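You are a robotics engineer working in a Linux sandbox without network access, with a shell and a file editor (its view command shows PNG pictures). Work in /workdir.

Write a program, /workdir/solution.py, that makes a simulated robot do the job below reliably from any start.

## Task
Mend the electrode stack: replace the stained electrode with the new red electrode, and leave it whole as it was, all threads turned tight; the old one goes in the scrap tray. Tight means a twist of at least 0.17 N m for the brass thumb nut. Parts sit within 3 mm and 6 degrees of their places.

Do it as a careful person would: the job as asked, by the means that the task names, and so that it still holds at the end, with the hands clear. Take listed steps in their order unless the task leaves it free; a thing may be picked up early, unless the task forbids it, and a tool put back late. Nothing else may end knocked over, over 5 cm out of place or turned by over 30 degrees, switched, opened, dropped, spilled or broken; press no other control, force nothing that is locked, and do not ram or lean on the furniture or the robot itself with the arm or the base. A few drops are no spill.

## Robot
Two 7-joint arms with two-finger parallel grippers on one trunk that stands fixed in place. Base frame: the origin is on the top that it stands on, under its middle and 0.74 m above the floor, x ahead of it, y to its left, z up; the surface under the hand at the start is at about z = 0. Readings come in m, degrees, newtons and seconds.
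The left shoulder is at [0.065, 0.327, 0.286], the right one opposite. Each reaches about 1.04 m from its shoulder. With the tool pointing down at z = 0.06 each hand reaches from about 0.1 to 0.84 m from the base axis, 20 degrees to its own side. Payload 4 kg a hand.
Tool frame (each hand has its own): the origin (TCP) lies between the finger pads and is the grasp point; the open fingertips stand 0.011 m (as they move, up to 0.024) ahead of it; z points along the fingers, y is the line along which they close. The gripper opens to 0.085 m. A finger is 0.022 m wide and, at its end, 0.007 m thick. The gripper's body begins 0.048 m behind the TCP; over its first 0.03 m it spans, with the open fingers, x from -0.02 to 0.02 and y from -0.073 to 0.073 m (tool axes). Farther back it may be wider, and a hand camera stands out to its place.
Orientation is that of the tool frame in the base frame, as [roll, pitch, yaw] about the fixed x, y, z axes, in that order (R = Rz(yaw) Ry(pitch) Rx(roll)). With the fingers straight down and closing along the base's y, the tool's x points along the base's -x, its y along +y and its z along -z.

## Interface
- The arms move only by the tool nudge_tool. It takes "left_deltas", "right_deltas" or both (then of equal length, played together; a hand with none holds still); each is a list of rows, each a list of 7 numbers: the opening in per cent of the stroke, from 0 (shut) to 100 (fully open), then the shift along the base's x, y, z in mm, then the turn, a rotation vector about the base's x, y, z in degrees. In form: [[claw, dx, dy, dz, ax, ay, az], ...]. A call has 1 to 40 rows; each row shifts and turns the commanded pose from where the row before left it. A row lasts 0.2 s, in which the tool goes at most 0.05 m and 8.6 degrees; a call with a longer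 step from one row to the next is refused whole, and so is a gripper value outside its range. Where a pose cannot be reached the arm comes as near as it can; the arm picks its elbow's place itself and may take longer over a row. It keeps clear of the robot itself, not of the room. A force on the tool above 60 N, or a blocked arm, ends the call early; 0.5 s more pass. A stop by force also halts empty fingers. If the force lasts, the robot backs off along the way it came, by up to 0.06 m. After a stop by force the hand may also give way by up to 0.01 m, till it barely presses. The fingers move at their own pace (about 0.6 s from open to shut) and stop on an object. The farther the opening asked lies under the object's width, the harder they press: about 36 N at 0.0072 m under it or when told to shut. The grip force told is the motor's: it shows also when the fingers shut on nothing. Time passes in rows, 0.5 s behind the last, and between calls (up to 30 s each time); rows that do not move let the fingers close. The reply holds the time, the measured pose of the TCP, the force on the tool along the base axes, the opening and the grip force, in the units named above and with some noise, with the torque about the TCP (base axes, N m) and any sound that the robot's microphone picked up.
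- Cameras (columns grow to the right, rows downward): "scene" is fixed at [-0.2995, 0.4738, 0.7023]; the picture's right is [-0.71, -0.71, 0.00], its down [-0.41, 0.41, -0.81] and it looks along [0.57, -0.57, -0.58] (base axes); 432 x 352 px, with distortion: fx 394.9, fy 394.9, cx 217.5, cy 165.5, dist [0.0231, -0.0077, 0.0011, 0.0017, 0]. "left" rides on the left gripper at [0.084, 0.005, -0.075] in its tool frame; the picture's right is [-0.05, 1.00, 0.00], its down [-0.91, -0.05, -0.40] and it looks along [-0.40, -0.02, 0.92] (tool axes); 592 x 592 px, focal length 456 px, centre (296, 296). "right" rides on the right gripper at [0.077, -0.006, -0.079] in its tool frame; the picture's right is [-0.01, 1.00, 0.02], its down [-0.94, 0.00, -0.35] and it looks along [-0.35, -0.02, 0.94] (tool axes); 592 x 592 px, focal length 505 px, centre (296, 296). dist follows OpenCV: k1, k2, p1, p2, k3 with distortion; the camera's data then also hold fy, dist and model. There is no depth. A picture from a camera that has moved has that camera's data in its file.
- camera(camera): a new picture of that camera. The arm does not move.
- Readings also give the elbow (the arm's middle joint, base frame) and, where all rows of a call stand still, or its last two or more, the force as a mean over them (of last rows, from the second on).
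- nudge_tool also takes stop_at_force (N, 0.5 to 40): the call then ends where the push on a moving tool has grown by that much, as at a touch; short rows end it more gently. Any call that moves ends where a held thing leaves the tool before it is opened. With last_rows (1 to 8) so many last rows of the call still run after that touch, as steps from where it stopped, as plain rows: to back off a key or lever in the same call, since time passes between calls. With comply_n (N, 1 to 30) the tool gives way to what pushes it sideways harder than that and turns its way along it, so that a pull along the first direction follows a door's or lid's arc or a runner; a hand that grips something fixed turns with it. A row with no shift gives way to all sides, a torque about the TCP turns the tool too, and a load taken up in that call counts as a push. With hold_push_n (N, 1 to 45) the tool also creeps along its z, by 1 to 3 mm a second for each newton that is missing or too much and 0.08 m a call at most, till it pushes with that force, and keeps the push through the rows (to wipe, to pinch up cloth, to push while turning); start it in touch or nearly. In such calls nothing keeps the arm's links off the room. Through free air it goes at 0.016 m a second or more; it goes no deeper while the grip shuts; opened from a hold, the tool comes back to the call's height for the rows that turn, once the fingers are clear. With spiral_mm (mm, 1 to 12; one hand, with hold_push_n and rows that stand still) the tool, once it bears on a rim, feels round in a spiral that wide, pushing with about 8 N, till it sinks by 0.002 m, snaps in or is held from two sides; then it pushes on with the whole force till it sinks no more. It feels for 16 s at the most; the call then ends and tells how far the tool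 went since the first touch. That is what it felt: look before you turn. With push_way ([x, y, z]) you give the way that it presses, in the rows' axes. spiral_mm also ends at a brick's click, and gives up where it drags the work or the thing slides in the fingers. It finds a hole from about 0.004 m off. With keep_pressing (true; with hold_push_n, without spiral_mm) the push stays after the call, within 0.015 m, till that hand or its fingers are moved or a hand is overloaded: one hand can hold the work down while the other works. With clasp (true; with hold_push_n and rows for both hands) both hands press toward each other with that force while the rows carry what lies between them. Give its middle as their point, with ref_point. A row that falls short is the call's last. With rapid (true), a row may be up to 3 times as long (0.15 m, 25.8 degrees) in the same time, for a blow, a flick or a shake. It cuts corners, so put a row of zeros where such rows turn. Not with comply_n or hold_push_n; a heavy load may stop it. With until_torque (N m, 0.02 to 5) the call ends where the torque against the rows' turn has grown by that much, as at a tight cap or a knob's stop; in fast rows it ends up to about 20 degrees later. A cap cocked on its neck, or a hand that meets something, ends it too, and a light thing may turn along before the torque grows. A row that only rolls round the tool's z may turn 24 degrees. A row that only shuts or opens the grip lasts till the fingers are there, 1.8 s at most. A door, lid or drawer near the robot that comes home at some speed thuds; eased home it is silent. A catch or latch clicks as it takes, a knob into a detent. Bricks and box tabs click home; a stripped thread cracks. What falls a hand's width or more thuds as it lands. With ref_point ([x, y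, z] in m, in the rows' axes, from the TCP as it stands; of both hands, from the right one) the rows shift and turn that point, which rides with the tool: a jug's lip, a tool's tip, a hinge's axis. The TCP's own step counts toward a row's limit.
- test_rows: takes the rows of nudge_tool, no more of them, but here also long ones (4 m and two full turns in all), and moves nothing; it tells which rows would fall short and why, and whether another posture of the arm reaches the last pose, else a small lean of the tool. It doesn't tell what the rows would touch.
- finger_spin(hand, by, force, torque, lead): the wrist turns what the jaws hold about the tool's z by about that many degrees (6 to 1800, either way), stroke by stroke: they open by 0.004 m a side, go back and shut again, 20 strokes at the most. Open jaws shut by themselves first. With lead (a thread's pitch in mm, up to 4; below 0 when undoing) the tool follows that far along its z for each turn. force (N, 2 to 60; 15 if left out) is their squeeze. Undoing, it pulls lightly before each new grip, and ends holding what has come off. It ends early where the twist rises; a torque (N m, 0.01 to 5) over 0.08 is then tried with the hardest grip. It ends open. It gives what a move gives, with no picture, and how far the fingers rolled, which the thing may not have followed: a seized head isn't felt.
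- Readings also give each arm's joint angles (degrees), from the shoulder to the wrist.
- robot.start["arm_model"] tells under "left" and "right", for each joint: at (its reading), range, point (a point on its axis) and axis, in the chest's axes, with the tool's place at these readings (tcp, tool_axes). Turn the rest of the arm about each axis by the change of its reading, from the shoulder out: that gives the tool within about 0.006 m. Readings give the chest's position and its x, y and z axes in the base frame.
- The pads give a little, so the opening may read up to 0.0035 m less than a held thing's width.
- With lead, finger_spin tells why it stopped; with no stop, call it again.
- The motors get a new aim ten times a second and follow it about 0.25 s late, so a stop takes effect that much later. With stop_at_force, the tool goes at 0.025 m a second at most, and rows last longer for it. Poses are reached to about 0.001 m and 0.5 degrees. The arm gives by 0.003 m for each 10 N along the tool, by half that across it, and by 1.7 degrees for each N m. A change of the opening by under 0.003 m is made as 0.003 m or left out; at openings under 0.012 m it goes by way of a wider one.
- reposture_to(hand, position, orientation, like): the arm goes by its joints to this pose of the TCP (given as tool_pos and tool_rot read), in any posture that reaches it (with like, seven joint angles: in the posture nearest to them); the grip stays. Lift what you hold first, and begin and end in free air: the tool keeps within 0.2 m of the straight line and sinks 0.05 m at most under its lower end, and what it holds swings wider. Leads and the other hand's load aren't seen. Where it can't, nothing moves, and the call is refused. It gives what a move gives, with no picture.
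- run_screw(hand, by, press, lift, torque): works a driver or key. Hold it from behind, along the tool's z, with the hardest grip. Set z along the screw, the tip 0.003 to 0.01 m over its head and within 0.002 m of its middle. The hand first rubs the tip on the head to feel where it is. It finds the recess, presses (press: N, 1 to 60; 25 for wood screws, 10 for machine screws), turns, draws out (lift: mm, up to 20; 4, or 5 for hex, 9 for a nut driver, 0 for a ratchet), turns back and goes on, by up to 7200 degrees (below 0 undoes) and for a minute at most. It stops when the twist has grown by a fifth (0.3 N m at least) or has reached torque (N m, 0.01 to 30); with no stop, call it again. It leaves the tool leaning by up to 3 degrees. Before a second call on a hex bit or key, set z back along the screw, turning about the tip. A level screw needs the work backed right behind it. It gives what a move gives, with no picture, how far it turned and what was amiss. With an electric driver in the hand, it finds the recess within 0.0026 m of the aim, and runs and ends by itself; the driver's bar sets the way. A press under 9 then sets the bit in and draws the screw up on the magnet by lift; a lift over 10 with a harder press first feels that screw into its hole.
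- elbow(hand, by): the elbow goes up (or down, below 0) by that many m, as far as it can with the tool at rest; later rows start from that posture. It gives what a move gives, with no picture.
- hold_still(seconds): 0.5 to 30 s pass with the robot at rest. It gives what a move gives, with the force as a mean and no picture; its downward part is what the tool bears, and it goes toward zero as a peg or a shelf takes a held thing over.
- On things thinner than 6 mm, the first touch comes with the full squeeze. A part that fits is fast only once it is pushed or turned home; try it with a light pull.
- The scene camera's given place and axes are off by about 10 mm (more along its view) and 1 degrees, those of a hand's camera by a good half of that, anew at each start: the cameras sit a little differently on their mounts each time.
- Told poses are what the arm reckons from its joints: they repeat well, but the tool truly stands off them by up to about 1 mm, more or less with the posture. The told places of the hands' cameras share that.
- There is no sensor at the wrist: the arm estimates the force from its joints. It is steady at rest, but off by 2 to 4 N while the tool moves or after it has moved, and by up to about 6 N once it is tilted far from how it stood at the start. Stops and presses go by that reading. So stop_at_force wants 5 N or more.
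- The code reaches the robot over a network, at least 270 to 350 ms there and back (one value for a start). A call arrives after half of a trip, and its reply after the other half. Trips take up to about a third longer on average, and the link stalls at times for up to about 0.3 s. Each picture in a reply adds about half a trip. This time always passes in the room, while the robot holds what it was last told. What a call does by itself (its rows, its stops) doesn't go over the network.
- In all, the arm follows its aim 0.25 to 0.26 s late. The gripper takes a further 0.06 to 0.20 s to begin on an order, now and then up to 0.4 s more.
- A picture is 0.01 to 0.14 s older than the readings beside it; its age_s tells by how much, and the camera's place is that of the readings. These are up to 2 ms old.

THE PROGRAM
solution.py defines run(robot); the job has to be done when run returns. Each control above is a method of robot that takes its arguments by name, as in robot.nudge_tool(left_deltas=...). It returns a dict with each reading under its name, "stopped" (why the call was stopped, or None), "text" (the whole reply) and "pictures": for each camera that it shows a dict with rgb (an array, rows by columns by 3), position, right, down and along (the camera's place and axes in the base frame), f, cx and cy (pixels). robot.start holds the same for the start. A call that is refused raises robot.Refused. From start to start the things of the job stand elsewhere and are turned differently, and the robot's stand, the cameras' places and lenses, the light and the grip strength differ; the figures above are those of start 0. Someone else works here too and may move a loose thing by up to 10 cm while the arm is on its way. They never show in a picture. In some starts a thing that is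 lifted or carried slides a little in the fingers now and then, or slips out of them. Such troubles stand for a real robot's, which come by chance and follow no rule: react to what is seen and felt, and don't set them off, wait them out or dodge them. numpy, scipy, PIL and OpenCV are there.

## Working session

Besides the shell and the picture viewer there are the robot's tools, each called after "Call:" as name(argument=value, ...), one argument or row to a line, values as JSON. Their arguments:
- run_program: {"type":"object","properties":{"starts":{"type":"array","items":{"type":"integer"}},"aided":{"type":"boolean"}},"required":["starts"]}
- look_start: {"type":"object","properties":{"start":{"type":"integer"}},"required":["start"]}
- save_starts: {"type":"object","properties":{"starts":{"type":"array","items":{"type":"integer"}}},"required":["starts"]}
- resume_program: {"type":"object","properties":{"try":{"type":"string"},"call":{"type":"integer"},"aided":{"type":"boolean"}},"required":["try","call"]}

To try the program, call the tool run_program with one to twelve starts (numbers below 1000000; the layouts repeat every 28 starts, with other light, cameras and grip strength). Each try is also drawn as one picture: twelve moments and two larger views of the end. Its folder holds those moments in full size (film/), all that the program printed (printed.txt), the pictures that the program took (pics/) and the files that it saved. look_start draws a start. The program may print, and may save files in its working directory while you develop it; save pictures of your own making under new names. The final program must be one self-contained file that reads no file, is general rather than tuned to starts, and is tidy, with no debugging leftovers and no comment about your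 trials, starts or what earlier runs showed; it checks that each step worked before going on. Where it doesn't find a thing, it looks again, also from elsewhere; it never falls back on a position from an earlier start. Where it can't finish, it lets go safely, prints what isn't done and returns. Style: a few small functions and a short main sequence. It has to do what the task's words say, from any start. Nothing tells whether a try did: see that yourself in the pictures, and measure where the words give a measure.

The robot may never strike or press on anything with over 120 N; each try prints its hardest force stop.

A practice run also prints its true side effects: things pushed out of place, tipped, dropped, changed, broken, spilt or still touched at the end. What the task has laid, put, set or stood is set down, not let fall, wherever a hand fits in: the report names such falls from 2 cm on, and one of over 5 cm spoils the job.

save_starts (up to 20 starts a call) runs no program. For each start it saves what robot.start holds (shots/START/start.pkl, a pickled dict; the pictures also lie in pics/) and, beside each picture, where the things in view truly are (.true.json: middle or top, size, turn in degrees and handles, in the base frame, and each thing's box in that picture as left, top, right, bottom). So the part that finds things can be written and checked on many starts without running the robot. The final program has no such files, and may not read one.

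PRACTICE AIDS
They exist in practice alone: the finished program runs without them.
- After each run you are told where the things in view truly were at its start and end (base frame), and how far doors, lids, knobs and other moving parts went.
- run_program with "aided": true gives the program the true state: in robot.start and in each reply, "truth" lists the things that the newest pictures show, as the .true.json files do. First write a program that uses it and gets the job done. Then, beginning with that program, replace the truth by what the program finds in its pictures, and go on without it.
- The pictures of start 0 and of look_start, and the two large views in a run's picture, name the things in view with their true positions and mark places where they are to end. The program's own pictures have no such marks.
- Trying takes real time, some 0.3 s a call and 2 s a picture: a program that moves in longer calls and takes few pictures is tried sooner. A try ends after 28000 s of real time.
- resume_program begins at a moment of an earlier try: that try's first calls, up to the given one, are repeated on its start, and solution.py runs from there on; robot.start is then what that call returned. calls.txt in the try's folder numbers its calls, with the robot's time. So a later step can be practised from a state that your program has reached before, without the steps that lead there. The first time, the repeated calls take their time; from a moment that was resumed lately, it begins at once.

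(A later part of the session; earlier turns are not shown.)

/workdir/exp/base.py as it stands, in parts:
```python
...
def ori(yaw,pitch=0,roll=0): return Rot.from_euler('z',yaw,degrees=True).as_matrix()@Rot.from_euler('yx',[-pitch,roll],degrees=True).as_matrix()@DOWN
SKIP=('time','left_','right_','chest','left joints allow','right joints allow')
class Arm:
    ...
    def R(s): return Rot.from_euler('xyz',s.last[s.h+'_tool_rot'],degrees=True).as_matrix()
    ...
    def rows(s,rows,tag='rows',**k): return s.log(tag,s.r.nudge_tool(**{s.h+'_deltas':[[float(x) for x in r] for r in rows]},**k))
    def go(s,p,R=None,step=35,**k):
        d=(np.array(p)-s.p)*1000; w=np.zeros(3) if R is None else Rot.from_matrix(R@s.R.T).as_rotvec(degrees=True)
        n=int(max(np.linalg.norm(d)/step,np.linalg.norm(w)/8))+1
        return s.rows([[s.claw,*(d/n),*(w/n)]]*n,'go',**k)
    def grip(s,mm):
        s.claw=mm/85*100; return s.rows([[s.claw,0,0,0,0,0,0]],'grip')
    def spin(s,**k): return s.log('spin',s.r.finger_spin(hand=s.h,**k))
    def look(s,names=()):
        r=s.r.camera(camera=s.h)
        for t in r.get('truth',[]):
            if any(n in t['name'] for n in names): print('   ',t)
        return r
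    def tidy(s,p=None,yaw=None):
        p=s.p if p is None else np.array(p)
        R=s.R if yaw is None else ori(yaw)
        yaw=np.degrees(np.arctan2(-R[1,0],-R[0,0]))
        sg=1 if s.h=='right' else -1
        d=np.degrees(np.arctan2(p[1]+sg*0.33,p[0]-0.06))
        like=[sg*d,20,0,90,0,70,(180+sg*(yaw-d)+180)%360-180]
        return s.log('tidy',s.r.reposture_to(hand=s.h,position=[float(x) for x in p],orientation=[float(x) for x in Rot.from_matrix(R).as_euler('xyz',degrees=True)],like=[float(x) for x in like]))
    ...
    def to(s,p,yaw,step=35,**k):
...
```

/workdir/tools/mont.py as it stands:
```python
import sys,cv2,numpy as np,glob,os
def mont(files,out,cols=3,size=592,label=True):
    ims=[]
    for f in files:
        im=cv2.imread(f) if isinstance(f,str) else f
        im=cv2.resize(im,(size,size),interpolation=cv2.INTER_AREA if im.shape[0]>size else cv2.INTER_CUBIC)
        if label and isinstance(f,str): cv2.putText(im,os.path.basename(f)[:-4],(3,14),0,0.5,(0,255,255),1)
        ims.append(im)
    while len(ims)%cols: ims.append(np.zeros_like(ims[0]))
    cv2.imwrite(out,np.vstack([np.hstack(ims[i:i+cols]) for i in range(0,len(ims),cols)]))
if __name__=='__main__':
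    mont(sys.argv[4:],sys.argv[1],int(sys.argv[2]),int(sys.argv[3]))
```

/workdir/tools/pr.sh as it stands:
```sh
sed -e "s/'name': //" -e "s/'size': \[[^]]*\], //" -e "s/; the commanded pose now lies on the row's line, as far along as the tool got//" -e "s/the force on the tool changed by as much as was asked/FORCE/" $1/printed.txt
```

```bash
cd /workdir; sh tools/pr.sh runs/008_start0 | grep -A15 'repeat test' | cut -c1-200 | sed 's/ F \[.* q / q /';  ls runs/008_start0/pics/*.png | wc -l; python3 tools/mont.py out/m.png 5 360 $(ls runs/008_start0/pics/*_right.png | grep -v 000_ | sed -n '3,16p;31,32p;34p;38,40p')
```

```text
repeat test
[0, 0, 0] t 565.9 [0.3229 0.0577 0.1908] [180.0, 0.2, 81.9] q [50 28 -8 92  5 60 22] []
[0, 0, 0] t 567.6 [0.3222 0.0588 0.1911] [180.0, 0.2, 81.9] q [50 28 -8 92  5 60 22] []
[0.3, 0, 0] t 568.7 [0.3223 0.0587 0.191 ] [180.0, 0.2, 81.9] q [50 28 -8 92  5 60 22] []
[0.3, 0, 0] t 569.7 [0.3223 0.0587 0.191 ] [180.0, 0.2, 81.9] q [50 28 -8 92  5 60 22] []
[0.3, 0, 0] t 570.8 [0.3223 0.0587 0.191 ] [180.0, 0.2, 81.9] q [50 28 -8 92  5 60 22] []
[-0.3, 0, 0] t 571.8 [0.3223 0.0587 0.191 ] [180.0, 0.2, 81.9] q [50 28 -8 92  5 60 22] []
[-0.3, 0, 0] t 572.9 [0.3223 0.0587 0.191 ] [180.0, 0.2, 81.9] q [50 28 -8 92  5 60 22] []
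[-0.3, 0, 0] t 573.9 [0.3223 0.0587 0.191 ] [180.0, 0.2, 81.9] q [50 28 -8 92  5 60 22] []
[0, 20, 0] t 575.0 [0.3224 0.0787 0.1909] [180.0, 0.3, 81.9] q [52 30 -8 88  5 62 20] []
[0, 0, 0] t 576.0 [0.3223 0.0782 0.1906] [180.0, 0.2, 81.9] q [52 30 -8 88  5 62 20] []
[0, -20, 0] t 577.0 [0.3217 0.0582 0.1904] [180.0, 0.1, 81.9] q [50 28 -8 92  5 60 22] []
[0, 0, 0] t 578.1 [0.3218 0.0585 0.19  ] [180.0, 0.2, 81.9] q [50 28 -8 92  5 60 22] []
roll t 580.6 [0.3217 0.0594 0.1908] [179.9, -0.5, -59.2] q [100  59  94  94 -58  92 -64] []
roll t 585.0 [0.3229 0.0588 0.1905] [-179.9, 0.1, -137.3] q [ 16  56 -84  91  56  85 120] []
roll t 587.9 [0.322  0.0581 0.1908] [-179.7, -0.2, 81.5] q [ 69  28  19  93 -11  61  36] []
41
```

View /workdir/out/m.png

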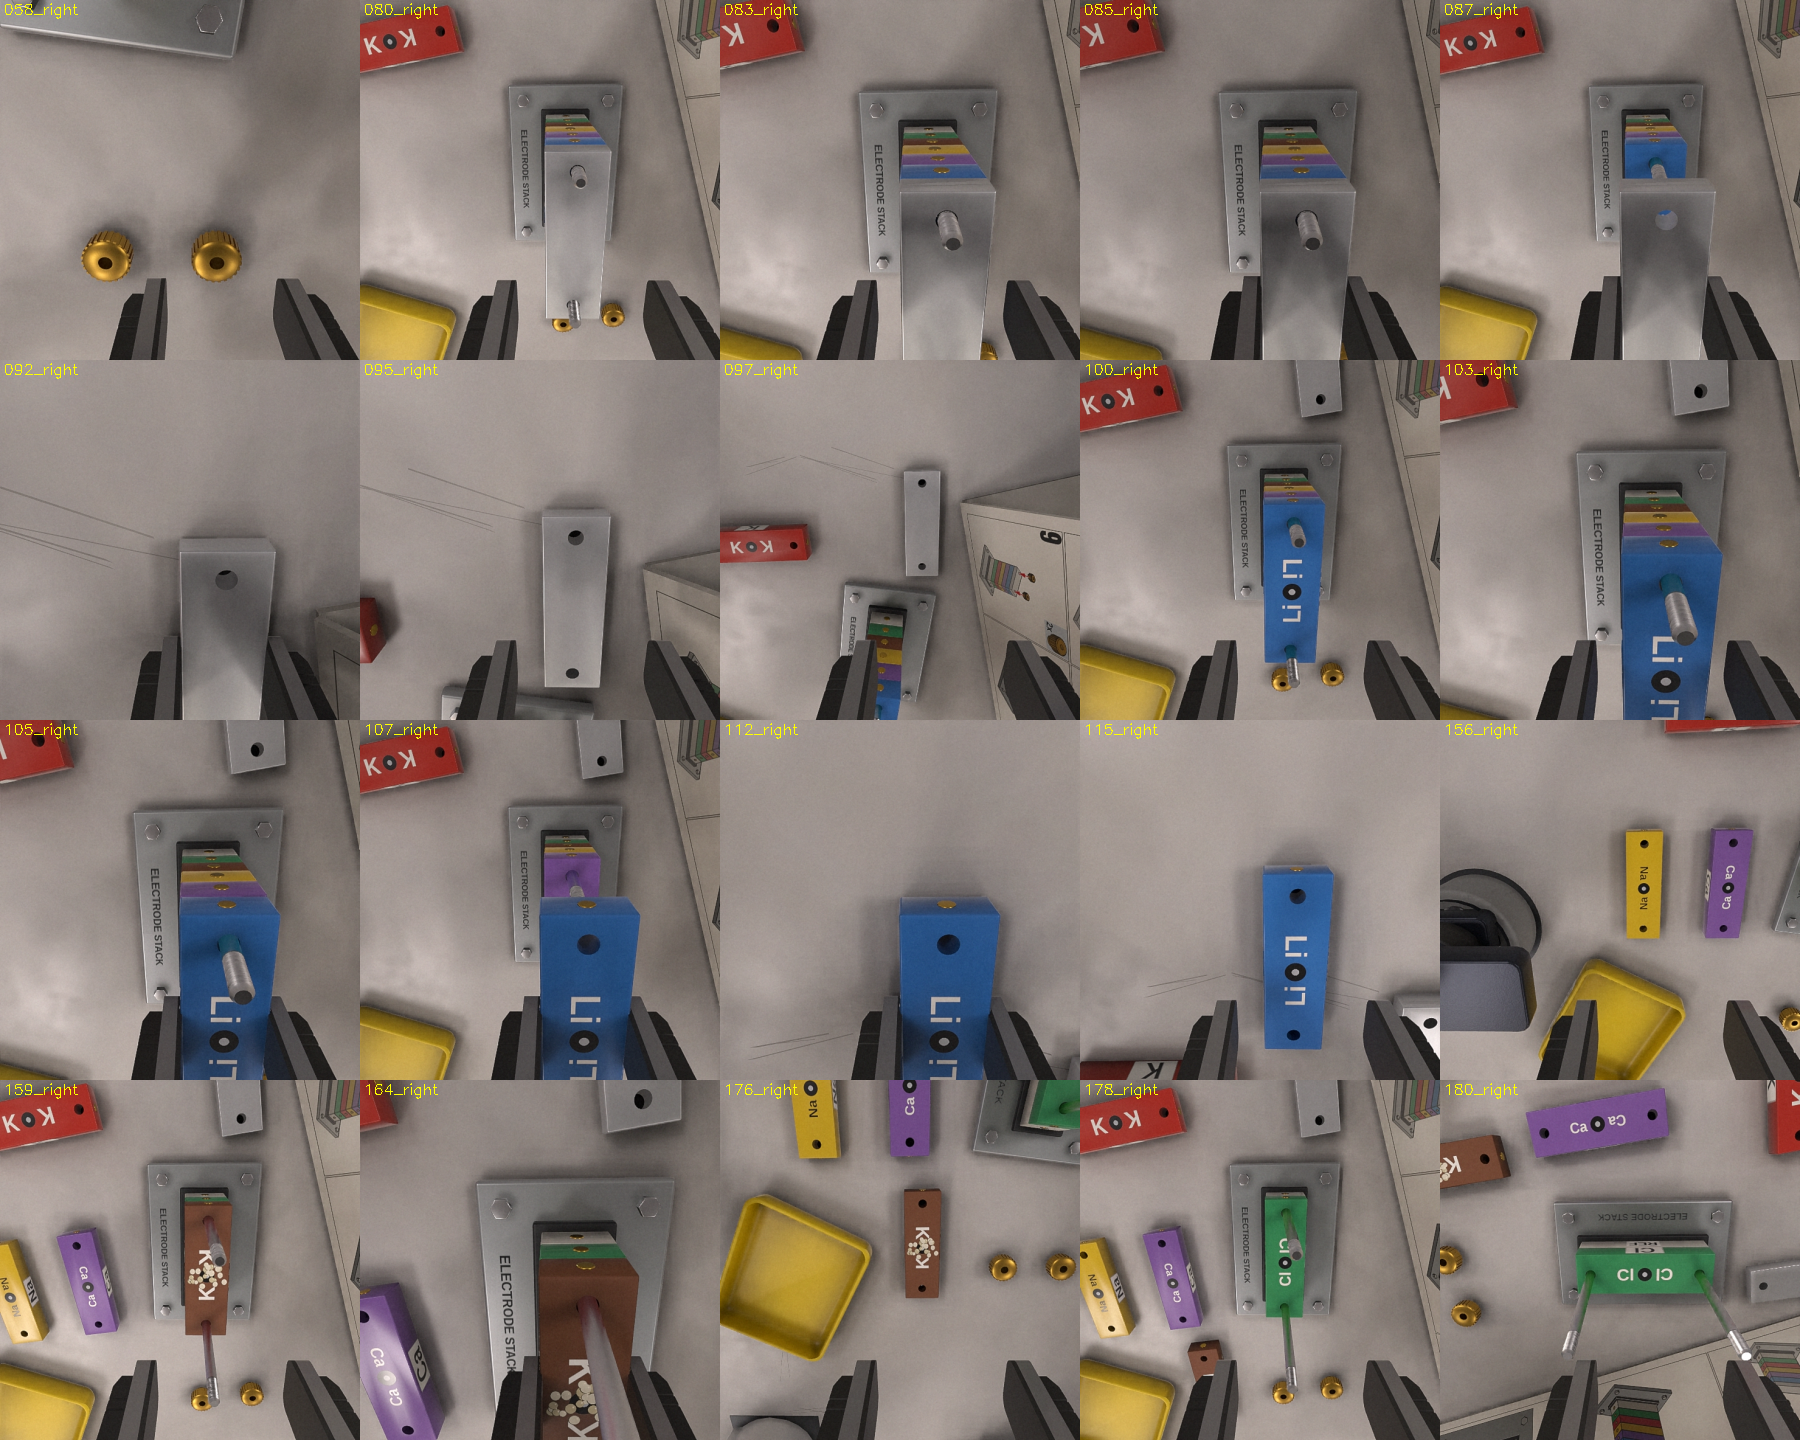

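```bash
cd /workdir; tail -2 runs/008_start0/calls.txt; cat >> exp/base.py <<'E'
    def fine(s,p,yaw,tol=0.0003):
        p=np.array(p)
        for i in range(6):
            e=p-s.p; w=Rot.from_matrix(ori(yaw)@s.R.T).as_rotvec(degrees=True)
            print('   fine err',np.round(e*1000,1),np.round(w,1))
            if np.hypot(*e[:2])<tol and np.abs(w).max()<0.35: break
            s.last=s.r.nudge_tool(**{s.h+'_deltas':[[float(x) for x in r] for r in [[s.claw,*(e*1000+[0,0,4]),*w],[s.claw,0,0,-2,0,0,0],[s.claw,0,0,-2,0,0,0]]]})
E
cat exp/base.py - > solution.py <<'E'
def run(robot):
    A=Arm(robot,'right'); A.claw=55; yaw=-97.9
    c=np.array([0.3212,0.0579,0.115])
    A.to([0.211,0.174,0.2],-178); A.look()
    A.to([0.211,0.174,0.07],-178); A.look()
    A.to([0.211,0.174,0.03],-178); A.fine([0.211,0.174,0.027],-178); A.grip(0); A.look(['red'])
    A.to([0.211,0.174,0.19],-178); A.look(['red'])
    A.to([c[0],c[1],0.19],yaw); A.look(['red'])
    u=np.array([np.cos(np.radians(yaw)),np.sin(np.radians(yaw)),0]); v=np.cross([0,0,1],u)
    for a,b in [(0,0),(1,0),(2,0),(3,0),(-1,0),(-2,0),(-3,0),(0,1),(0,2),(0,3),(0,-1),(0,-2),(0,-3)]:
        p=np.array([c[0],c[1],0.159])+(u*a+v*b)/1000
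        A.to(p,yaw); A.fine(p,yaw); p0=A.p
        r=A.rows([[0,0,0,-1,0,0,0]]*14,stop_at_force=6)
        print('RES',a,b,'start',np.round([(p0-c)@u*1000,(p0-c)@v*1000],1),'end',np.round([(A.p-c)@u*1000,(A.p-c)@v*1000,A.p[2]*1000],1),r['right_tool_rot'],r['right_force'],r['right_torque'],bool(r['stopped']))
        A.look(['red'])
        A.go(A.p*[1,1,0]+[0,0,0.165],step=5)
E
```

```text
162 730.3 s nudge_tool
163 730.6 s camera
```

Call:
resume_program(
  try="runs/008_start0",
  call=162,
  aided=true,
)

```text
start 0: the program ran to its end; ended at 906 s after 122 calls; force stops 0; side effects: ion k is still touched; picture: runs/009_start0/film.png
truly, at the start (base frame, m): white electrode middle [0.321, 0.058, 0.022], turned -98.0 degrees; green electrode middle [0.321, 0.058, 0.039], turned -98.0 degrees; red electrode middle [0.211, 0.174, 0.008], turned -178.0 degrees; yellow electrode middle [0.321, 0.058, 0.07], turned -98.0 degrees; purple electrode middle [0.321, 0.058, 0.086], turned -98.0 degrees; blue electrode middle [0.321, 0.058, 0.102], turned -98.0 degrees; clamp bar middle [0.321, 0.058, 0.115], turned -98.0 degrees; brass thumb nut middle [0.326, 0.095, 0.129], turned -98.0 degrees; brass thumb nut middle [0.316, 0.021, 0.129], turned -98.0 degrees; stained electrode middle [0.321, 0.058, 0.055], turned -98.0 degrees; leaflet middle [0.53, 0.024, 0.132], turned -78.0 degrees; spares case middle [0.432, -0.417, 0.026], turned 85.0 degrees
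truly, at the end (base frame, m): white electrode middle [0.321, 0.058, 0.022], turned -98.0 degrees; green electrode middle [0.321, 0.058, 0.039], turned -98.0 degrees; red electrode middle [0.318, 0.06, 0.147], turned -98.0 degrees; yellow electrode middle [0.15, 0.041, 0.008], turned -90.0 degrees; purple electrode middle [0.22, 0.041, 0.008], turned -90.0 degrees; clamp bar middle [0.36, 0.19, 0.006], turned -90.0 degrees; brass thumb nut middle [0.3, -0.1, 0.007], turned -101.0 degrees; brass thumb nut middle [0.35, -0.1, 0.007], turned -97.0 degrees; stained electrode middle [0.23, -0.079, 0.008], turned -90.0 degrees; scrap tray inside top [0.113, -0.112, 0.004], turned -117.0 degrees; leaflet middle [0.53, 0.024, 0.132], turned -78.0 degrees; scrap tray middle [0.113, -0.112, 0.012], turned -117.0 degrees
se
    {'name': 'red electrode', 'centre': [0.32, 0.058, 0.127], 'size': [0.094, 0.029, 0.016], 'yaw': -98.0, 'tilt': 0, 'foot_top_z': [0.119, 0.135]}
go t 879.9 [0.3197 0.0583 0.1645] [-179.7, -0.2, 82.0] F [-0.6, 0.8, -0.2] T [-0.11, -0.08, 0.05] w 0.0291 35.7 q [57 30  1 95 -1 56 27] []
to t 880.9 [0.3198 0.0578 0.1599] [179.7, 0.0, 81.9] F [0.3, 1.2, 3.5] T [-0.22, -0.22, 0.15] w 0.0291 35.7 q [57 30  1 96 -1 55 26] []
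   fine err [-0.6  0.4 -0.9] [0.  0.3 0.2]
   fine err [ 0.7 -0.8 -2.1] [-0.2 -0.3 -0.4]
   fine err [-1.2  0.9  3.4] [0.3 0.2 0.1]
   fine err [ 0.9 -0.4 -2.3] [-0.1 -0.1  0.1]
   fine err [-1.3  0.1 -0.4] [-0.1  0.   0.1]
   fine err [-0.5  0.4 -1.1] [0.  0.2 0.2]
rows t 891.2 [0.3203 0.0585 0.1593] [179.6, -0.1, 82.1] F [0.8, 0.7, 1.4] T [-0.11, 0.16, 0.07] w 0.0291 35.8 q [57 30  1 96  0 54 26] ["stopped in row 4 (right hand): the force on the tool changed by as much as was asked; the commanded pose now lies on the row's line, as far along as the tool got"]
RES 0 -2 start [-0.1 -1.1] end [ -0.5  -1.  159.3] [179.6, -0.1, 82.1] [0.8, 0.7, 1.4] [-0.11, 0.16, 0.07] True
    {'name': 'red electrode', 'centre': [0.32, 0.059, 0.141], 'size': [0.094, 0.029, 0.016], 'yaw': -98.0, 'tilt': 0, 'foot_top_z': [0.133, 0.149]}
go t 893.0 [0.3201 0.0581 0.1653] [179.6, -0.2, 82.1] F [-0.5, 0.2, 0.7] T [-0.05, 0.05, 0.12] w 0.0291 36.1 q [57 29  1 95  0 55 26] []
to t 894.0 [0.3194 0.0585 0.1601] [179.8, 0.1, 82.0] F [1.7, -0.6, 3.8] T [0.13, 0.0, -0.03] w 0.0291 36.1 q [57 30  1 95  0 55 26] []
   fine err [-1.2 -0.2 -1.1] [0.1 0.2 0.1]
   fine err [ 1.2 -0.9 -2.1] [-0.  -0.1 -0.4]
   fine err [-0.1 -0.6 -2.2] [-0.1  0.   0. ]
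   fine err [-0.2 -0.2 -2.1] [-0.4  0.3  0. ]
   fine err [-0.1 -0.4 -2. ] [-0.2  0.   0. ]
   fine err [-0.1 -0.5 -1.9] [-0.2 -0.1 -0.1]
rows t 904.2 [0.3178 0.0591 0.1607] [179.8, 0.1, 81.8] F [-0.3, -0.3, 2.5] T [-0.02, 0.05, 0.02] w 0.0291 35.3 q [57 30  1 95  0 55 26] ["stopped in row 3 (right hand): the force on the tool changed by as much as was asked; the commanded pose now lies on the row's line, as far along as the tool got"]
RES 0 -3 start [-0.7 -3.1] end [ -0.7  -3.5 160.7] [179.8, 0.1, 81.8] [-0.3, -0.3, 2.5] [-0.02, 0.05, 0.02] True
    {'name': 'red electrode', 'centre': [0.318, 0.06, 0.143], 'size': [0.094, 0.029, 0.016], 'yaw': -98.0, 'tilt': 0, 'foot_top_z': [0.135, 0.151]}
go t 905.8 [0.3181 0.059  0.1648] [179.8, 0.0, 81.8] F [-0.3, 1.0, 0.5] T [-0.01, -0.07, 0.13] w 0.0291 36.2 q [57 30  1 95  0 56 26] []
```

```bash
cd /workdir; sh tools/pr.sh runs/009_start0 | grep  'RES' | cut -c1-200 ; sh tools/pr.sh runs/009_start0 | head -32 | cut -c1-170
```

```text
RES 0 0 start [-0.1  0.2] end [ -0.2   0.7 161. ] [179.9, -0.2, 82.3] [-0.3, 0.1, 2.0] [-0.12, -0.02, 0.15] True
RES 1 0 start [1. 0.] end [  0.7   0.1 144.7] [-179.7, 0.3, 82.2] [-1.1, 1.7, 1.8] [-0.15, -0.18, 0.03] False
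RES 2 0 start [ 2.  -0.1] end [  1.8   0.3 145.3] [179.9, -0.2, 82.3] [-0.6, 2.2, 1.4] [-0.13, -0.15, 0.08] False
RES 3 0 start [ 2.9 -0.2] end [  2.   -0.5 145.9] [179.9, -0.1, 81.9] [0.9, 4.8, 2.9] [-0.05, -0.03, 0.16] False
RES -1 0 start [1.1 0.1] end [  1.6  -0.1 137.4] [-179.7, 0.3, 82.1] [-0.5, 0.8, 1.9] [-0.05, -0.15, 0.06] False
RES -2 0 start [-0.5  0.6] end [ -0.7   0.6 160.3] [179.9, 0.1, 82.2] [-0.5, 0.9, 1.6] [-0.01, -0.06, 0.09] True
RES -3 0 start [-1.6  0.4] end [ -1.4  -0.1 160.4] [179.9, 0.1, 82.3] [-1.1, 0.5, 0.9] [-0.03, -0.16, 0.02] True
RES 0 1 start [0.  1.1] end [ -0.1   0.8 144.8] [179.8, 0.1, 82.3] [-0.3, 0.6, 2.6] [-0.06, -0.06, -0.07] False
RES 0 2 start [0.1 1.9] end [  0.4   1.9 159.8] [180.0, 0.1, 82.1] [-2.9, 0.4, 2.2] [0.03, -0.08, 0.06] True
RES 0 3 start [0.6 1.1] end [  0.6   0.9 139.3] [-179.6, -0.2, 82.2] [-1.3, 0.7, 1.4] [-0.05, -0.07, 0.18] False
RES 0 -1 start [ 0.1 -0.9] end [  0.4  -0.5 145.5] [-179.9, -0.3, 82.0] [2.5, 0.0, 2.6] [-0.16, -0.16, 0.07] False
RES 0 -2 start [-0.1 -1.1] end [ -0.5  -1.  159.3] [179.6, -0.1, 82.1] [0.8, 0.7, 1.4] [-0.11, 0.16, 0.07] True
RES 0 -3 start [-0.7 -3.1] end [ -0.7  -3.5 160.7] [179.8, 0.1, 81.8] [-0.3, -0.3, 2.5] [-0.02, 0.05, 0.02] True
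to t 733.3 [0.2116 0.175  0.2   ] [180.0, -0.2, 1.9] F [-0.5, -0.2, 1.6] T [0.14, -0.1, 0.08] w 0.0474 0.0 q [ 87  35  24  79 -14  68 -60] []
to t 735.5 [0.2107 0.1737 0.07  ] [179.8, 0.2, 2.1] F [-0.8, 0.8, 1.9] T [-0.06, -0.06, 0.04] w 0.0474 0.0 q [ 86  45  21  88 -19  50 -56] []
to t 737.3 [0.2108 0.1736 0.0293] [-179.8, -0.3, 2.1] F [-0.5, 0.4, 0.6] T [0.02, -0.1, 0.18] w 0.0474 0.1 q [ 85  48  19  90 -20  45 -55] []
   fine err [ 0.2  0.4 -2.3] [-0.2  0.3 -0.1]
   fine err [-0.1  0.4 -0.4] [ 0.1 -0.1 -0.1]
   fine err [-0.1 -0.8 -0.2] [ 0.1 -0.1 -0.1]
   fine err [-0.1  0.3 -0.3] [ 0.1 -0.1 -0.1]
   fine err [ 0.1 -0.2  0.1] [-0.3  0.3  0.4]
   fine err [ 0.2  0.2 -0.5] [ 0.1 -0.1 -0.1]
grip t 745.9 [0.2107 0.1739 0.0276] [179.9, 0.1, 2.1] F [-0.8, 1.0, 2.4] T [-0.06, -0.21, 0.03] w 0.0291 36.5 q [ 84  49  19  90 -20  45 -55] []
    {'red electrode', 'centre': [0.211, 0.174, 0.008], 'yaw': -178.0, 'tilt': 0, 'foot_top_z': [0.0, 0.016]}
to t 748.3 [0.2109 0.1732 0.1903] [179.9, 0.1, 2.1] F [-0.1, -0.2, 0.9] T [0.09, 0.03, -0.01] w 0.0291 35.6 q [ 86  36  22  80 -14  67 -60] []
    {'red electrode', 'centre': [0.212, 0.174, 0.17], 'yaw': -178.0, 'tilt': 0, 'foot_top_z': [0.162, 0.178]}
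to t 751.9 [0.3207 0.0581 0.1902] [-179.9, -0.2, 81.9] F [-1.3, 0.2, 0.4] T [-0.03, -0.12, 0.08] w 0.0291 36.4 q [58 28  4 93 -2 60 28] []
    {'red electrode', 'centre': [0.32, 0.06, 0.17], 'yaw': -98.0, 'tilt': 0, 'foot_top_z': [0.162, 0.178]}
to t 753.6 [0.3219 0.0573 0.1582] [-179.9, 0.0, 82.3] F [-1.0, -2.0, 0.5] T [0.03, -0.15, 0.25] w 0.0291 36.0 q [59 30  5 95 -3 55 30] []
   fine err [-0.7  0.6  0.8] [-0.  -0.1 -0.2]
   fine err [ 0.4 -0.6 -2.3] [ 0.1 -0.   0.3]
   fine err [-0.3  0.5 -1.6] [ 0.   0.  -0.2]
   fine err [-0.3  0.4  3.4] [ 0.4 -0.2 -0.2]
   fine err [ 0.1 -0.9 -2.7] [-0.1  0.   0.3]
   fine err [-0.2 -0.1 -1.9] [-0.1  0.1 -0.2]
rows t 762.2 [0.3219 0.058  0.161 ] [179.9, -0.2, 82.3] F [-0.3, 0.1, 2.0] T [-0.12, -0.02, 0.15] w 0.0291 35.8 q [59 30  5 95 -3 55 29] ["stopped in row 2 (right hand): 
RES 0 0 start [-0.1  0.2] end [ -0.2   0.7 161. ] [179.9, -0.2, 82.3] [-0.3, 0.1, 2.0] [-0.12, -0.02, 0.15] True
    {'red electrode', 'centre': [0.321, 0.059, 0.141], 'yaw': -98.0, 'tilt': 0, 'foot_top_z': [0.133, 0.149]}
go t 763.7 [0.3206 0.0585 0.1649] [179.9, -0.3, 82.3] F [-0.2, 0.3, 0.8] T [-0.14, -0.01, 0.14] w 0.0291 35.3 q [59 29  5 95 -3 55 29] []
to t 764.8 [0.3215 0.0566 0.1583] [180.0, -0.1, 81.7] F [0.3, 1.0, 0.6] T [-0.05, 0.03, 0.1] w 0.0291 35.4 q [59 30  5 96 -3 54 29] []
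   fine err [-0.4  0.3  0.7] [-0.1  0.   0.4]
   fine err [-0.5  0.1  0.3] [-0.1  0.  -0.2]
   fine err [ 0.4 -0.2 -1.6] [-0.2  0.1 -0.1]
   fine err [0.2 0.3 0.9] [ 0.5  0.1 -0.1]
   fine err [-0.   0.   0.1] [ 0.3 -0.3 -0.1]
```

```bash
cd /workdir; python3 - <<'E'
s=open('exp/base.py').read()
s=s[:s.index('    def fine')]+'''    def fine(s,p,yaw,tol=0.0002):
        p=np.array(p); out=[]
        for i in range(10):
            e=p-s.p; w=Rot.from_matrix(ori(yaw)@s.R.T).as_rotvec(degrees=True)
            out.append('%.1f/%.1f'%(np.hypot(*e[:2])*1000,np.abs(w).max()))
            if np.hypot(*e[:2])<tol and np.abs(w).max()<0.25: break
            s.last=s.r.nudge_tool(**{s.h+'_deltas':[[float(x) for x in [s.claw,*(e*1000),*w]]]})
        print('FINE',*out)
'''
open('exp/base.py','w').write(s)
E
tail -1 runs/009_start0/calls.txt
cat exp/base.py - > solution.py <<'E'
def run(robot):
    A=Arm(robot,'right'); A.claw=0; yaw=-97.9
    c=np.array([0.3212,0.0579,0.115])
    u=np.array([np.cos(np.radians(yaw)),np.sin(np.radians(yaw)),0]); v=np.cross([0,0,1],u)
    todo=[('red',[0.211,0.174],-178,(-1.5,0)),('yellow',[0.15,0.0405],-90,(0,2.5)),('purple',[0.22,0.0405],-90,(2,-2)),('blue',[0.29,0.26],-90,(0,0)),('bar',[0.36,0.19],-90,(0,0))]
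    for i,(name,q,qy,(a,b)) in enumerate(todo):
        A.claw=55
        A.to([*q,0.19],qy); A.to([*q,0.04],qy); A.to([*q,0.027],qy,step=5); A.fine([*q,0.027],qy); A.grip(0); A.to([*q,0.19],qy)
        p=np.array([c[0],c[1],0.166])+(u*a+v*b)/1000
        A.to(p+[0,0,0.02],yaw); A.to(p,yaw,step=8); A.fine(p,yaw); A.look([name]); p0=A.p
        r=A.rows([[0,0,0,-1,0,0,0]]*14,stop_at_force=6)
        if r['stopped']:
            r=A.rows([[0,0,0,0,0,0,0]]*3,'SPIRAL',hold_push_n=5,spiral_mm=4)
        print('RES',a,b,'start',np.round([(p0-c)@u*1000,(p0-c)@v*1000],1),'end',np.round([(A.p-c)@u*1000,(A.p-c)@v*1000,A.p[2]*1000],1))
        A.look([name])
        z=0.073+0.0156*i
        A.go([*A.p[:2],z+0.006],step=5,stop_at_force=10); A.rows([[0,0,0,-1,0,0,0]]*12,stop_at_force=6)
        A.grip(45); A.look([name]); A.go([*A.p[:2],0.19])
    for i,(q,sg) in enumerate([([0.3,-0.1],-1),([0.35,-0.1],1)]):
        A.claw=45
        A.to([*q,0.19],-90); A.to([*q,0.04],-90); A.to([*q,0.028],-90,step=5); A.fine([*q,0.028],-90); A.grip(0); A.look(['nut']); A.to([*q,0.19],-90)
        p=c+sg*u*0.0374; p[2]=0.168
        A.to(p+[0,0,0.02],yaw+45); A.to(p,yaw+45,step=8); A.fine(p,yaw+45); A.look(['nut'])
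        r=A.rows([[0,0,0,-1,0,0,0]]*20,'NUT',stop_at_force=5); A.look(['nut'])
        for k in range(7):
            r=A.spin(by=360 if k==0 else 1800,lead=1.0,torque=0.25); A.look(['nut'])
            if 'stopped' in r['text']: break
        A.claw=45
        A.go(A.p+[0,0,0.04]); A.look()
E
```

```text
284 905.8 s nudge_tool
```

Call:
resume_program(
  try="runs/008_start0",
  call=162,
  aided=true,
)

```text
start 0: the program ran to its end; ended at 1469 s after 233 calls; force stops 0; side effects: none; picture: runs/010_start0/film.png
truly, at the start (base frame, m): white electrode middle [0.321, 0.058, 0.022], turned -98.0 degrees; green electrode middle [0.321, 0.058, 0.039], turned -98.0 degrees; red electrode middle [0.211, 0.174, 0.008], turned -178.0 degrees; yellow electrode middle [0.321, 0.058, 0.07], turned -98.0 degrees; purple electrode middle [0.321, 0.058, 0.086], turned -98.0 degrees; blue electrode middle [0.321, 0.058, 0.102], turned -98.0 degrees; clamp bar middle [0.321, 0.058, 0.115], turned -98.0 degrees; brass thumb nut middle [0.326, 0.095, 0.129], turned -98.0 degrees; brass thumb nut middle [0.316, 0.021, 0.129], turned -98.0 degrees; stained electrode middle [0.321, 0.058, 0.055], turned -98.0 degrees; leaflet middle [0.53, 0.024, 0.132], turned -78.0 degrees; spares case middle [0.432, -0.417, 0.026], turned 85.0 degrees
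truly, at the end (base frame, m): white electrode middle [0.321, 0.058, 0.022], turned -98.0 degrees; green electrode middle [0.321, 0.059, 0.039], turned -98.0 degrees; red electrode middle [0.321, 0.058, 0.055], turned -98.0 degrees; yellow electrode middle [0.321, 0.059, 0.07], turned -99.0 degrees; purple electrode middle [0.32, 0.058, 0.086], turned -98.0 degrees; blue electrode middle [0.321, 0.058, 0.102], turned -98.0 degrees; clamp bar middle [0.321, 0.058, 0.115], turned -98.0 degrees; brass thumb nut middle [0.326, 0.095, 0.128], turned 164.0 degrees; brass thumb nut middle [0.316, 0.021, 0.129], turned -102.0 degrees; stained electrode middle [0.23, -0.079, 0.008], turned -90.0 degrees; leaflet middle [0.53, 0.024, 0.132], turned -78.0 degrees; scrap tray middle [0.113, -0.112, 0.012], turned -117.0 degrees
 far along as the tool got"]
    {'name': 'brass thumb nut', 'centre': [0.326, 0.095, 0.128], 'size': [0.023, 0.023, 0.015], 'yaw': 164.0, 'tilt': 0, 'foot_top_z': [0.121, 0.136]}
    {'name': 'brass thumb nut', 'centre': [0.316, 0.021, 0.135], 'size': [0.023, 0.023, 0.015], 'yaw': -63.0, 'tilt': 0, 'foot_top_z': [0.128, 0.143]}
spin t 1280.0 [0.3165 0.0211 0.156 ] [179.7, 0.1, -53.2] F [-0.6, 1.8, 1.8] T [-0.24, -0.12, -0.11] w 0.0339 0.1 q [ 74  29  30 102 -17  54 -90] ['fingers rolled: 360.0', 'strokes: 3']
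    {'name': 'brass thumb nut', 'centre': [0.326, 0.095, 0.128], 'size': [0.023, 0.023, 0.015], 'yaw': 164.0, 'tilt': 0, 'foot_top_z': [0.121, 0.136]}
    {'name': 'brass thumb nut', 'centre': [0.316, 0.021, 0.134], 'size': [0.023, 0.023, 0.015], 'yaw': -66.0, 'tilt': 0, 'foot_top_z': [0.127, 0.142]}
spin t 1342.7 [0.3167 0.0204 0.1557] [179.0, -0.2, -163.1] F [0.1, 1.3, 1.7] T [-0.07, -0.14, 0.02] w 0.0326 0.0 q [  96   41   69  104  -43   66 -175] ['fingers rolled: 830.0', 'strokes: 6']
    {'name': 'brass thumb nut', 'centre': [0.326, 0.095, 0.128], 'size': [0.023, 0.023, 0.015], 'yaw': 164.0, 'tilt': 0, 'foot_top_z': [0.121, 0.136]}
    {'name': 'brass thumb nut', 'centre': [0.316, 0.021, 0.132], 'size': [0.023, 0.023, 0.015], 'yaw': -177.0, 'tilt': 0, 'foot_top_z': [0.125, 0.14]}
spin t 1415.5 [0.3168 0.0205 0.1552] [179.4, 0.1, -163.3] F [-1.4, 1.2, 1.5] T [-0.05, -0.25, -0.04] w 0.0339 0.0 q [  96   41   69  104  -43   66 -176] ['fingers rolled: 900.0', 'strokes: 6']
    {'name': 'brass thumb nut', 'centre': [0.326, 0.095, 0.128], 'size': [0.023, 0.023, 0.015], 'yaw': 164.0, 'tilt': 0, 'foot_top_z': [0.121, 0.136]}
    {'name': 'brass thumb nut', 'centre': [0.316, 0.021, 0.13], 'size': [0.023, 0.023, 0.015], 'yaw': 2.0, 'tilt': 0, 'foot_top_z': [0.122, 0.137]}
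spin t 1466.7 [0.3166 0.0204 0.154 ] [-179.3, 0.6, -26.6] F [-1.5, 0.1, 0.0] T [0.14, -0.16, 0.06] w 0.0326 0.1 q [ 71  28  26 103 -16  52 -65] ['fingers rolled: 450.0', 'strokes: 5', 'stopped: the twist at the wrist rose to the torque asked for']
    {'name': 'brass thumb nut', 'centre': [0.326, 0.095, 0.128], 'size': [0.023, 0.023, 0.015], 'yaw': 164.0, 'tilt': 0, 'foot_top_z': [0.121, 0.136]}
    {'name': 'brass thumb nut', 'centre': [0.316, 0.021, 0.129], 'size': [0.023, 0.023, 0.015], 'yaw': -102.0, 'tilt': 0, 'foot_top_z': [0.121, 0.136]}
go t 1468.5 [0.3162 0.0198 0.1942] [-179.3, 0.6, -26.6] F [-0.9, 0.9, 0.4] T [-0.1, -0.09, 0.14] w 0.0381 0.0 q [ 72  24  27 100 -13  58 -67] []
```

```bash
cd /workdir; sh tools/pr.sh runs/010_start0 | grep -E 'RES|FINE|SPIRAL|NUT|spin' | cut -c1-420 | head -34;  sh tools/pr.sh runs/010_start0 | grep -A2 NUT | cut -c1-200; ls runs/010_start0/pics/*.png | tail -22 | tr '\n' ' ' | sed 's/runs.010_start0.pics.//g'
```

```text
FINE 0.1/0.4 0.0/0.3 0.4/0.3 0.1/0.3 0.1/0.5 0.1/0.3 0.3/0.3 0.1/0.3 0.5/0.3 0.8/0.2
FINE 0.8/0.3 1.2/0.2 1.0/0.2 0.6/0.3 0.6/0.2 0.7/0.3 0.5/0.2 0.9/0.3 0.6/0.3 0.9/0.3
SPIRAL t 778.8 [0.3215 0.0564 0.0911] [179.8, 0.3, 82.0] F [-1.3, 1.4, 1.5] T [-0.05, -0.29, 0.01] w 0.0291 35.8 q [ 59  36   4 100  -3  44  29] ['the right tool went since the first touch: [-0.0004, -0.0025, -0.0696]']
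RES -1.5 0 start [-2.   0.4] end [ 1.4  0.5 91.1]
FINE 1.4/0.4 0.7/0.3 0.1/0.2
FINE 0.5/0.1 0.4/0.1 0.2/0.1
SPIRAL t 816.3 [0.3216 0.0579 0.0894] [179.5, 0.0, 81.2] F [-1.9, -1.2, 10.0] T [0.05, 0.16, 0.08] w 0.0291 35.6 q [ 58  36   3 100  -2  44  27] ['the right tool went since the first touch: [-0.0014, -0.0001, -0.0705]']
RES 0 2.5 start [-0.2  2.6] end [-0.1  0.4 89.4]
FINE 0.5/0.3 0.6/0.2 0.2/0.2 0.4/0.2 0.2/0.3 0.1/0.2
FINE 0.2/0.2 0.5/0.2 0.1/0.5 0.7/0.2 1.4/0.3 1.3/0.4 0.4/0.3 0.6/0.2 0.8/0.5 0.5/0.3
SPIRAL t 868.1 [0.3214 0.0569 0.1061] [-179.2, 0.2, 82.0] F [-0.6, 0.1, 2.1] T [0.04, 0.01, 0.1] w 0.0291 35.6 q [56 35  0 98 -1 47 27] ['the right tool went since the first touch: [0.0015, 0.0007, -0.0551]', 'stopped in row 3 (right hand): it sank and bears again, or is held from two sides; the commanded pose is now the measured one']
RES 2 -2 start [ 2.1 -2.3] end [  1.    0.3 106.1]
FINE 0.4/0.2 0.2/0.4 0.9/0.2 0.4/0.2 0.4/0.2 0.9/0.2 0.5/0.3 0.1/0.2
FINE 1.0/0.4 0.3/0.4 0.1/0.3 0.2/0.3 0.1/0.5 0.2/0.4 0.5/0.3 0.4/0.3 0.8/0.3 0.6/0.2
RES 0 0 start [ 0.4 -0.2] end [  0.1  -0.1 151.3]
FINE 0.4/0.4 0.3/0.3 0.2/0.3 0.7/0.4 0.1/0.3 0.4/0.2 0.2/0.2 0.8/0.5 0.6/0.3 0.4/0.3
FINE 0.8/0.3 0.9/0.1 0.8/0.1 0.8/0.1 0.5/0.5 0.8/0.4 0.9/0.1 0.9/0.1 0.8/0.1 0.7/0.1
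RES 0 0 start [1.3 0.1] end [  0.3  -0.2 151.9]
FINE 0.4/0.1 1.0/0.1 0.5/0.1 0.6/0.5 0.6/0.4 0.3/0.1 0.4/0.3 0.1/0.2
FINE 1.5/0.3 0.7/0.2 0.8/0.4 0.9/0.4 0.2/0.3 0.8/0.2 0.4/0.5 0.7/0.3 0.4/0.2 0.4/0.3
NUT t 998.7 [0.3263 0.0951 0.1567] [179.9, 0.2, 127.0] F [0.5, 1.5, 1.5] T [0.01, -0.07, 0.14] w 0.0221 35.9 q [ 51  35 -11  88   8  58  63] ["stopped in row 16 (right hand): FORCE"]
spin t 1021.6 [0.3267 0.0947 0.1563] [180.0, -0.2, -53.4] F [-0.7, -0.2, 1.8] T [0.12, -0.15, 0.07] w 0.0339 0.1 q [ 73  35  24  89 -16  59 -98] ['fingers rolled: 360.0', 'strokes: 3']
spin t 1082.1 [0.327  0.0947 0.156 ] [179.7, -0.5, -144.1] F [-0.4, 0.5, 1.1] T [-0.02, -0.12, 0.02] w 0.0326 0.1 q [  85   40   47   89  -32   65 -175] ['fingers rolled: 810.0', 'strokes: 6']
spin t 1153.3 [0.3273 0.0945 0.1561] [178.8, -0.2, -145.1] F [-0.5, 0.4, 1.1] T [0.03, -0.15, 0.09] w 0.0326 0.1 q [  84   40   46   90  -32   64 -175] ['fingers rolled: 900.0', 'strokes: 6']
spin t 1215.6 [0.3268 0.0941 0.155 ] [-178.8, 0.4, 54.4] F [-0.3, 0.5, 1.8] T [-0.03, -0.08, 0.03] w 0.0333 0.1 q [52 35 -8 88  4 58 -6] ['fingers rolled: 579.0', 'strokes: 6', 'stopped: the twist at the wrist rose to the torque asked for']
FINE 0.7/0.2 0.2/0.4 0.0/0.3 0.4/0.3 0.6/0.2 0.5/0.4 0.4/0.3 0.5/0.3 0.6/0.3 0.6/0.3
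FINE 0.6/0.2 0.8/0.5 1.1/0.2 0.5/0.4 0.8/0.3 0.9/0.4 0.7/0.2 0.7/0.4 0.8/0.2 0.3/0.4
NUT t 1256.3 [0.316  0.0215 0.1564] [-179.6, 0.2, 127.3] F [-1.5, 1.5, 2.3] T [-0.09, -0.07, 0.02] w 0.0221 35.7 q [ 36  30 -25 101  15  53  59] ["stopped in row 13 (right hand): FORCE"]
spin t 1280.0 [0.3165 0.0211 0.156 ] [179.7, 0.1, -53.2] F [-0.6, 1.8, 1.8] T [-0.24, -0.12, -0.11] w 0.0339 0.1 q [ 74  29  30 102 -17  54 -90] ['fingers rolled: 360.0', 'strokes: 3']
spin t 1342.7 [0.3167 0.0204 0.1557] [179.0, -0.2, -163.1] F [0.1, 1.3, 1.7] T [-0.07, -0.14, 0.02] w 0.0326 0.0 q [  96   41   69  104  -43   66 -175] ['fingers rolled: 830.0', 'strokes: 6']
spin t 1415.5 [0.3168 0.0205 0.1552] [179.4, 0.1, -163.3] F [-1.4, 1.2, 1.5] T [-0.05, -0.25, -0.04] w 0.0339 0.0 q [  96   41   69  104  -43   66 -176] ['fingers rolled: 900.0', 'strokes: 6']
spin t 1466.7 [0.3166 0.0204 0.154 ] [-179.3, 0.6, -26.6] F [-1.5, 0.1, 0.0] T [0.14, -0.16, 0.06] w 0.0326 0.1 q [ 71  28  26 103 -16  52 -65] ['fingers rolled: 450.0', 'strokes: 5', 'stopped: the twist at the wrist rose to the torque asked for']
NUT t 998.7 [0.3263 0.0951 0.1567] [179.9, 0.2, 127.0] F [0.5, 1.5, 1.5] T [0.01, -0.07, 0.14] w 0.0221 35.9 q [ 51  35 -11  88   8  58  63] ["stopped in row 16 (right hand): FORCE"]
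    {'brass thumb nut', 'centre': [0.326, 0.095, 0.135], 'yaw': -64.0, 'tilt': 0, 'foot_top_z': [0.128, 0.143]}
    {'brass thumb nut', 'centre': [0.35, -0.1, 0.007], 'yaw': -97.0, 'tilt': 0, 'foot_top_z': [0.0, 0.015]}
--
NUT t 1256.3 [0.316  0.0215 0.1564] [-179.6, 0.2, 127.3] F [-1.5, 1.5, 2.3] T [-0.09, -0.07, 0.02] w 0.0221 35.7 q [ 36  30 -25 101  15  53  59] ["stopped in row 13 (right hand): FORCE"]
    {'brass thumb nut', 'centre': [0.326, 0.095, 0.128], 'yaw': 164.0, 'tilt': 0, 'foot_top_z': [0.121, 0.136]}
    {'brass thumb nut', 'centre': [0.316, 0.021, 0.135], 'yaw': -63.0, 'tilt': 0, 'foot_top_z': [0.128, 0.143]}
299_right.png 301_right.png 305_right.png 335_right.png 337_right.png 341_right.png 354_right.png 368_right.png 371_right.png 373_right.png 376_right.png 379_right.png 382_right.png 384_right.png 399_right.png 413_right.png 415_right.png 418_right.png 420_right.png 423_right.png 425_right.png 427_right.png 
```

```bash
cd /workdir; tail -7 runs/010_start0/calls.txt
cat exp/base.py - > solution.py <<'E'
def run(robot):
    A=Arm(robot,'right'); A.claw=42
    p=[0.3160,0.0208,0.150]
    def nut(r): return [(t['yaw'],t['centre'][2]) for t in r['truth'] if 'nut' in t['name'] and t['centre'][1]<0.05]
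    A.go(A.p+[0,0,0.02]); A.to([*p[:2],0.175],-30); A.tidy()
    tot=0
    for k in range(5):
        A.claw=42
        A.to(p,-30); A.fine(p,-30,0.0004); A.grip(0)
        for j in range(18):
            r=A.last=robot.nudge_tool(right_deltas=[[0,0,0,0,0,0,-5]]*2+[[0,0,0,0,0,0,0]]*3); tot+=10
            print('TQ',tot,r['right_tool_rot'][2],r['right_torque'][2],r['right_force'],r['right_gripper_width'],nut(r),[l for l in r['text'].split('\n') if not l.startswith(SKIP)])
        A.grip(36); A.look(['nut'])
E
```

```text
389 1343.0 s camera
390 1415.5 s finger_spin
391 1415.8 s camera
392 1466.7 s finger_spin
393 1467.1 s camera
394 1468.5 s nudge_tool
395 1468.8 s camera
```

Call:
resume_program(
  try="runs/010_start0",
  call=391,
  aided=true,
)

```text
start 0: the program ran to its end; ended at 1649 s after 126 calls; force stops 0; side effects: the hand isn't clear of ion nut1; picture: runs/011_start0/film.png
truly, at the start (base frame, m): white electrode middle [0.321, 0.058, 0.022], turned -98.0 degrees; green electrode middle [0.321, 0.058, 0.039], turned -98.0 degrees; red electrode middle [0.211, 0.174, 0.008], turned -178.0 degrees; yellow electrode middle [0.321, 0.058, 0.07], turned -98.0 degrees; purple electrode middle [0.321, 0.058, 0.086], turned -98.0 degrees; blue electrode middle [0.321, 0.058, 0.102], turned -98.0 degrees; clamp bar middle [0.321, 0.058, 0.115], turned -98.0 degrees; brass thumb nut middle [0.326, 0.095, 0.129], turned -98.0 degrees; brass thumb nut middle [0.316, 0.021, 0.129], turned -98.0 degrees; stained electrode middle [0.321, 0.058, 0.055], turned -98.0 degrees; leaflet middle [0.53, 0.024, 0.132], turned -78.0 degrees; spares case middle [0.432, -0.417, 0.026], turned 85.0 degrees
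truly, at the end (base frame, m): white electrode middle [0.321, 0.058, 0.022], turned -98.0 degrees; green electrode middle [0.321, 0.059, 0.039], turned -98.0 degrees; red electrode middle [0.321, 0.058, 0.055], turned -98.0 degrees; yellow electrode middle [0.321, 0.059, 0.07], turned -99.0 degrees; purple electrode middle [0.32, 0.058, 0.086], turned -98.0 degrees; blue electrode middle [0.321, 0.058, 0.102], turned -98.0 degrees; clamp bar middle [0.321, 0.058, 0.115], turned -98.0 degrees; brass thumb nut middle [0.326, 0.095, 0.128], turned 164.0 degrees; brass thumb nut middle [0.316, 0.021, 0.128], turned -119.0 degrees; stained electrode middle [0.23, -0.079, 0.008], turned -90.0 degrees; leaflet middle [0.53, 0.024, 0.132], turned -78.0 degrees; scrap tray middle [0.113, -0.112, 0.012], turned -117.0 degrees
, 0.7, 2.6] 0.0224 [(-115.0, 0.129)] []
TQ 720 -29.6 0.12 [-1.0, 0.5, 1.4] 0.0224 [(-115.0, 0.129)] []
grip t 1596.2 [0.3163 0.0207 0.1507] [-179.9, -0.2, -29.6] F [-1.0, 0.4, 1.6] T [0.09, -0.24, 0.02] w 0.0365 0.0 q [ 77  30  34 103 -20  53 -64] []
    {'name': 'brass thumb nut', 'centre': [0.326, 0.095, 0.128], 'size': [0.023, 0.023, 0.015], 'yaw': 164.0, 'tilt': 0, 'foot_top_z': [0.121, 0.136]}
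    {'name': 'brass thumb nut', 'centre': [0.316, 0.021, 0.129], 'size': [0.023, 0.023, 0.015], 'yaw': -115.0, 'tilt': 0, 'foot_top_z': [0.121, 0.136]}
to t 1602.2 [0.3161 0.0203 0.1507] [179.9, 0.3, 149.8] F [-1.3, 0.4, 1.1] T [0.05, -0.26, -0.03] w 0.0365 0.2 q [ 45  28 -13 102   8  51  88] []
FINE 0.5/0.3 0.4/0.3 0.1/0.3 0.0/0.3 1.3/0.4 1.3/0.6 0.8/0.4 0.6/0.1 0.8/0.1 0.5/0.1
grip t 1614.1 [0.3162 0.021  0.1506] [-179.9, 0.4, 150.0] F [-0.6, 1.6, -0.2] T [0.14, -0.25, 0.04] w 0.0224 35.9 q [ 45  28 -13 102   8  51  88] []
TQ 730 140.3 0.11 [-0.4, 0.1, 2.7] 0.0218 [(-115.0, 0.129)] []
TQ 740 130.4 0.26 [0.0, 0.1, 2.2] 0.0224 [(-115.0, 0.129)] []
TQ 750 120.3 0.16 [-0.3, 1.4, 1.4] 0.0224 [(-115.0, 0.129)] []
TQ 760 110.2 0.09 [-0.9, 2.3, 1.0] 0.0218 [(-115.0, 0.129)] []
TQ 770 100.3 0.25 [1.8, 2.0, 0.9] 0.0224 [(-116.0, 0.129)] []
TQ 780 90.3 0.15 [0.0, 1.0, 1.1] 0.0224 [(-116.0, 0.129)] []
TQ 790 80.3 0.22 [0.1, 0.5, 1.5] 0.0221 [(-116.0, 0.129)] []
TQ 800 70.2 0.42 [1.8, 2.5, 1.9] 0.0224 [(-117.0, 0.128)] []
TQ 810 60.2 0.22 [-0.3, 0.6, 0.8] 0.0224 [(-117.0, 0.128)] []
TQ 820 50.2 0.14 [0.3, 0.9, 2.0] 0.0221 [(-117.0, 0.128)] []
TQ 830 40.3 0.41 [-1.1, 0.9, 1.3] 0.0224 [(-117.0, 0.128)] []
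TQ 840 30.3 0.21 [-0.7, 2.4, 1.5] 0.0224 [(-117.0, 0.128)] []
TQ 850 19.9 -0.03 [-1.4, 0.6, 2.2] 0.0221 [(-118.0, 0.128)] []
TQ 860 10.4 0.11 [0.4, 1.4, 1.3] 0.0224 [(-118.0, 0.128)] []
TQ 870 0.1 0.09 [0.0, 1.2, 2.1] 0.0224 [(-118.0, 0.128)] []
TQ 880 -10.1 -0.17 [-1.4, 0.6, 2.1] 0.0221 [(-118.0, 0.128)] []
TQ 890 -19.7 0.3 [-0.2, 2.4, 1.5] 0.0224 [(-119.0, 0.128)] []
TQ 900 -29.7 0.24 [-0.5, 2.6, 0.6] 0.0224 [(-119.0, 0.128)] []
grip t 1648.8 [0.3165 0.0202 0.1503] [-179.7, 0.4, -29.8] F [-0.7, 1.4, 1.4] T [-0.16, -0.08, 0.12] w 0.0365 0.1 q [ 76  29  33 104 -20  53 -64] []
    {'name': 'brass thumb nut', 'centre': [0.326, 0.095, 0.128], 'size': [0.023, 0.023, 0.015], 'yaw': 164.0, 'tilt': 0, 'foot_top_z': [0.121, 0.136]}
    {'name': 'brass thumb nut', 'centre': [0.316, 0.021, 0.128], 'size': [0.023, 0.023, 0.015], 'yaw': -119.0, 'tilt': 0, 'foot_top_z': [0.121, 0.136]}
```

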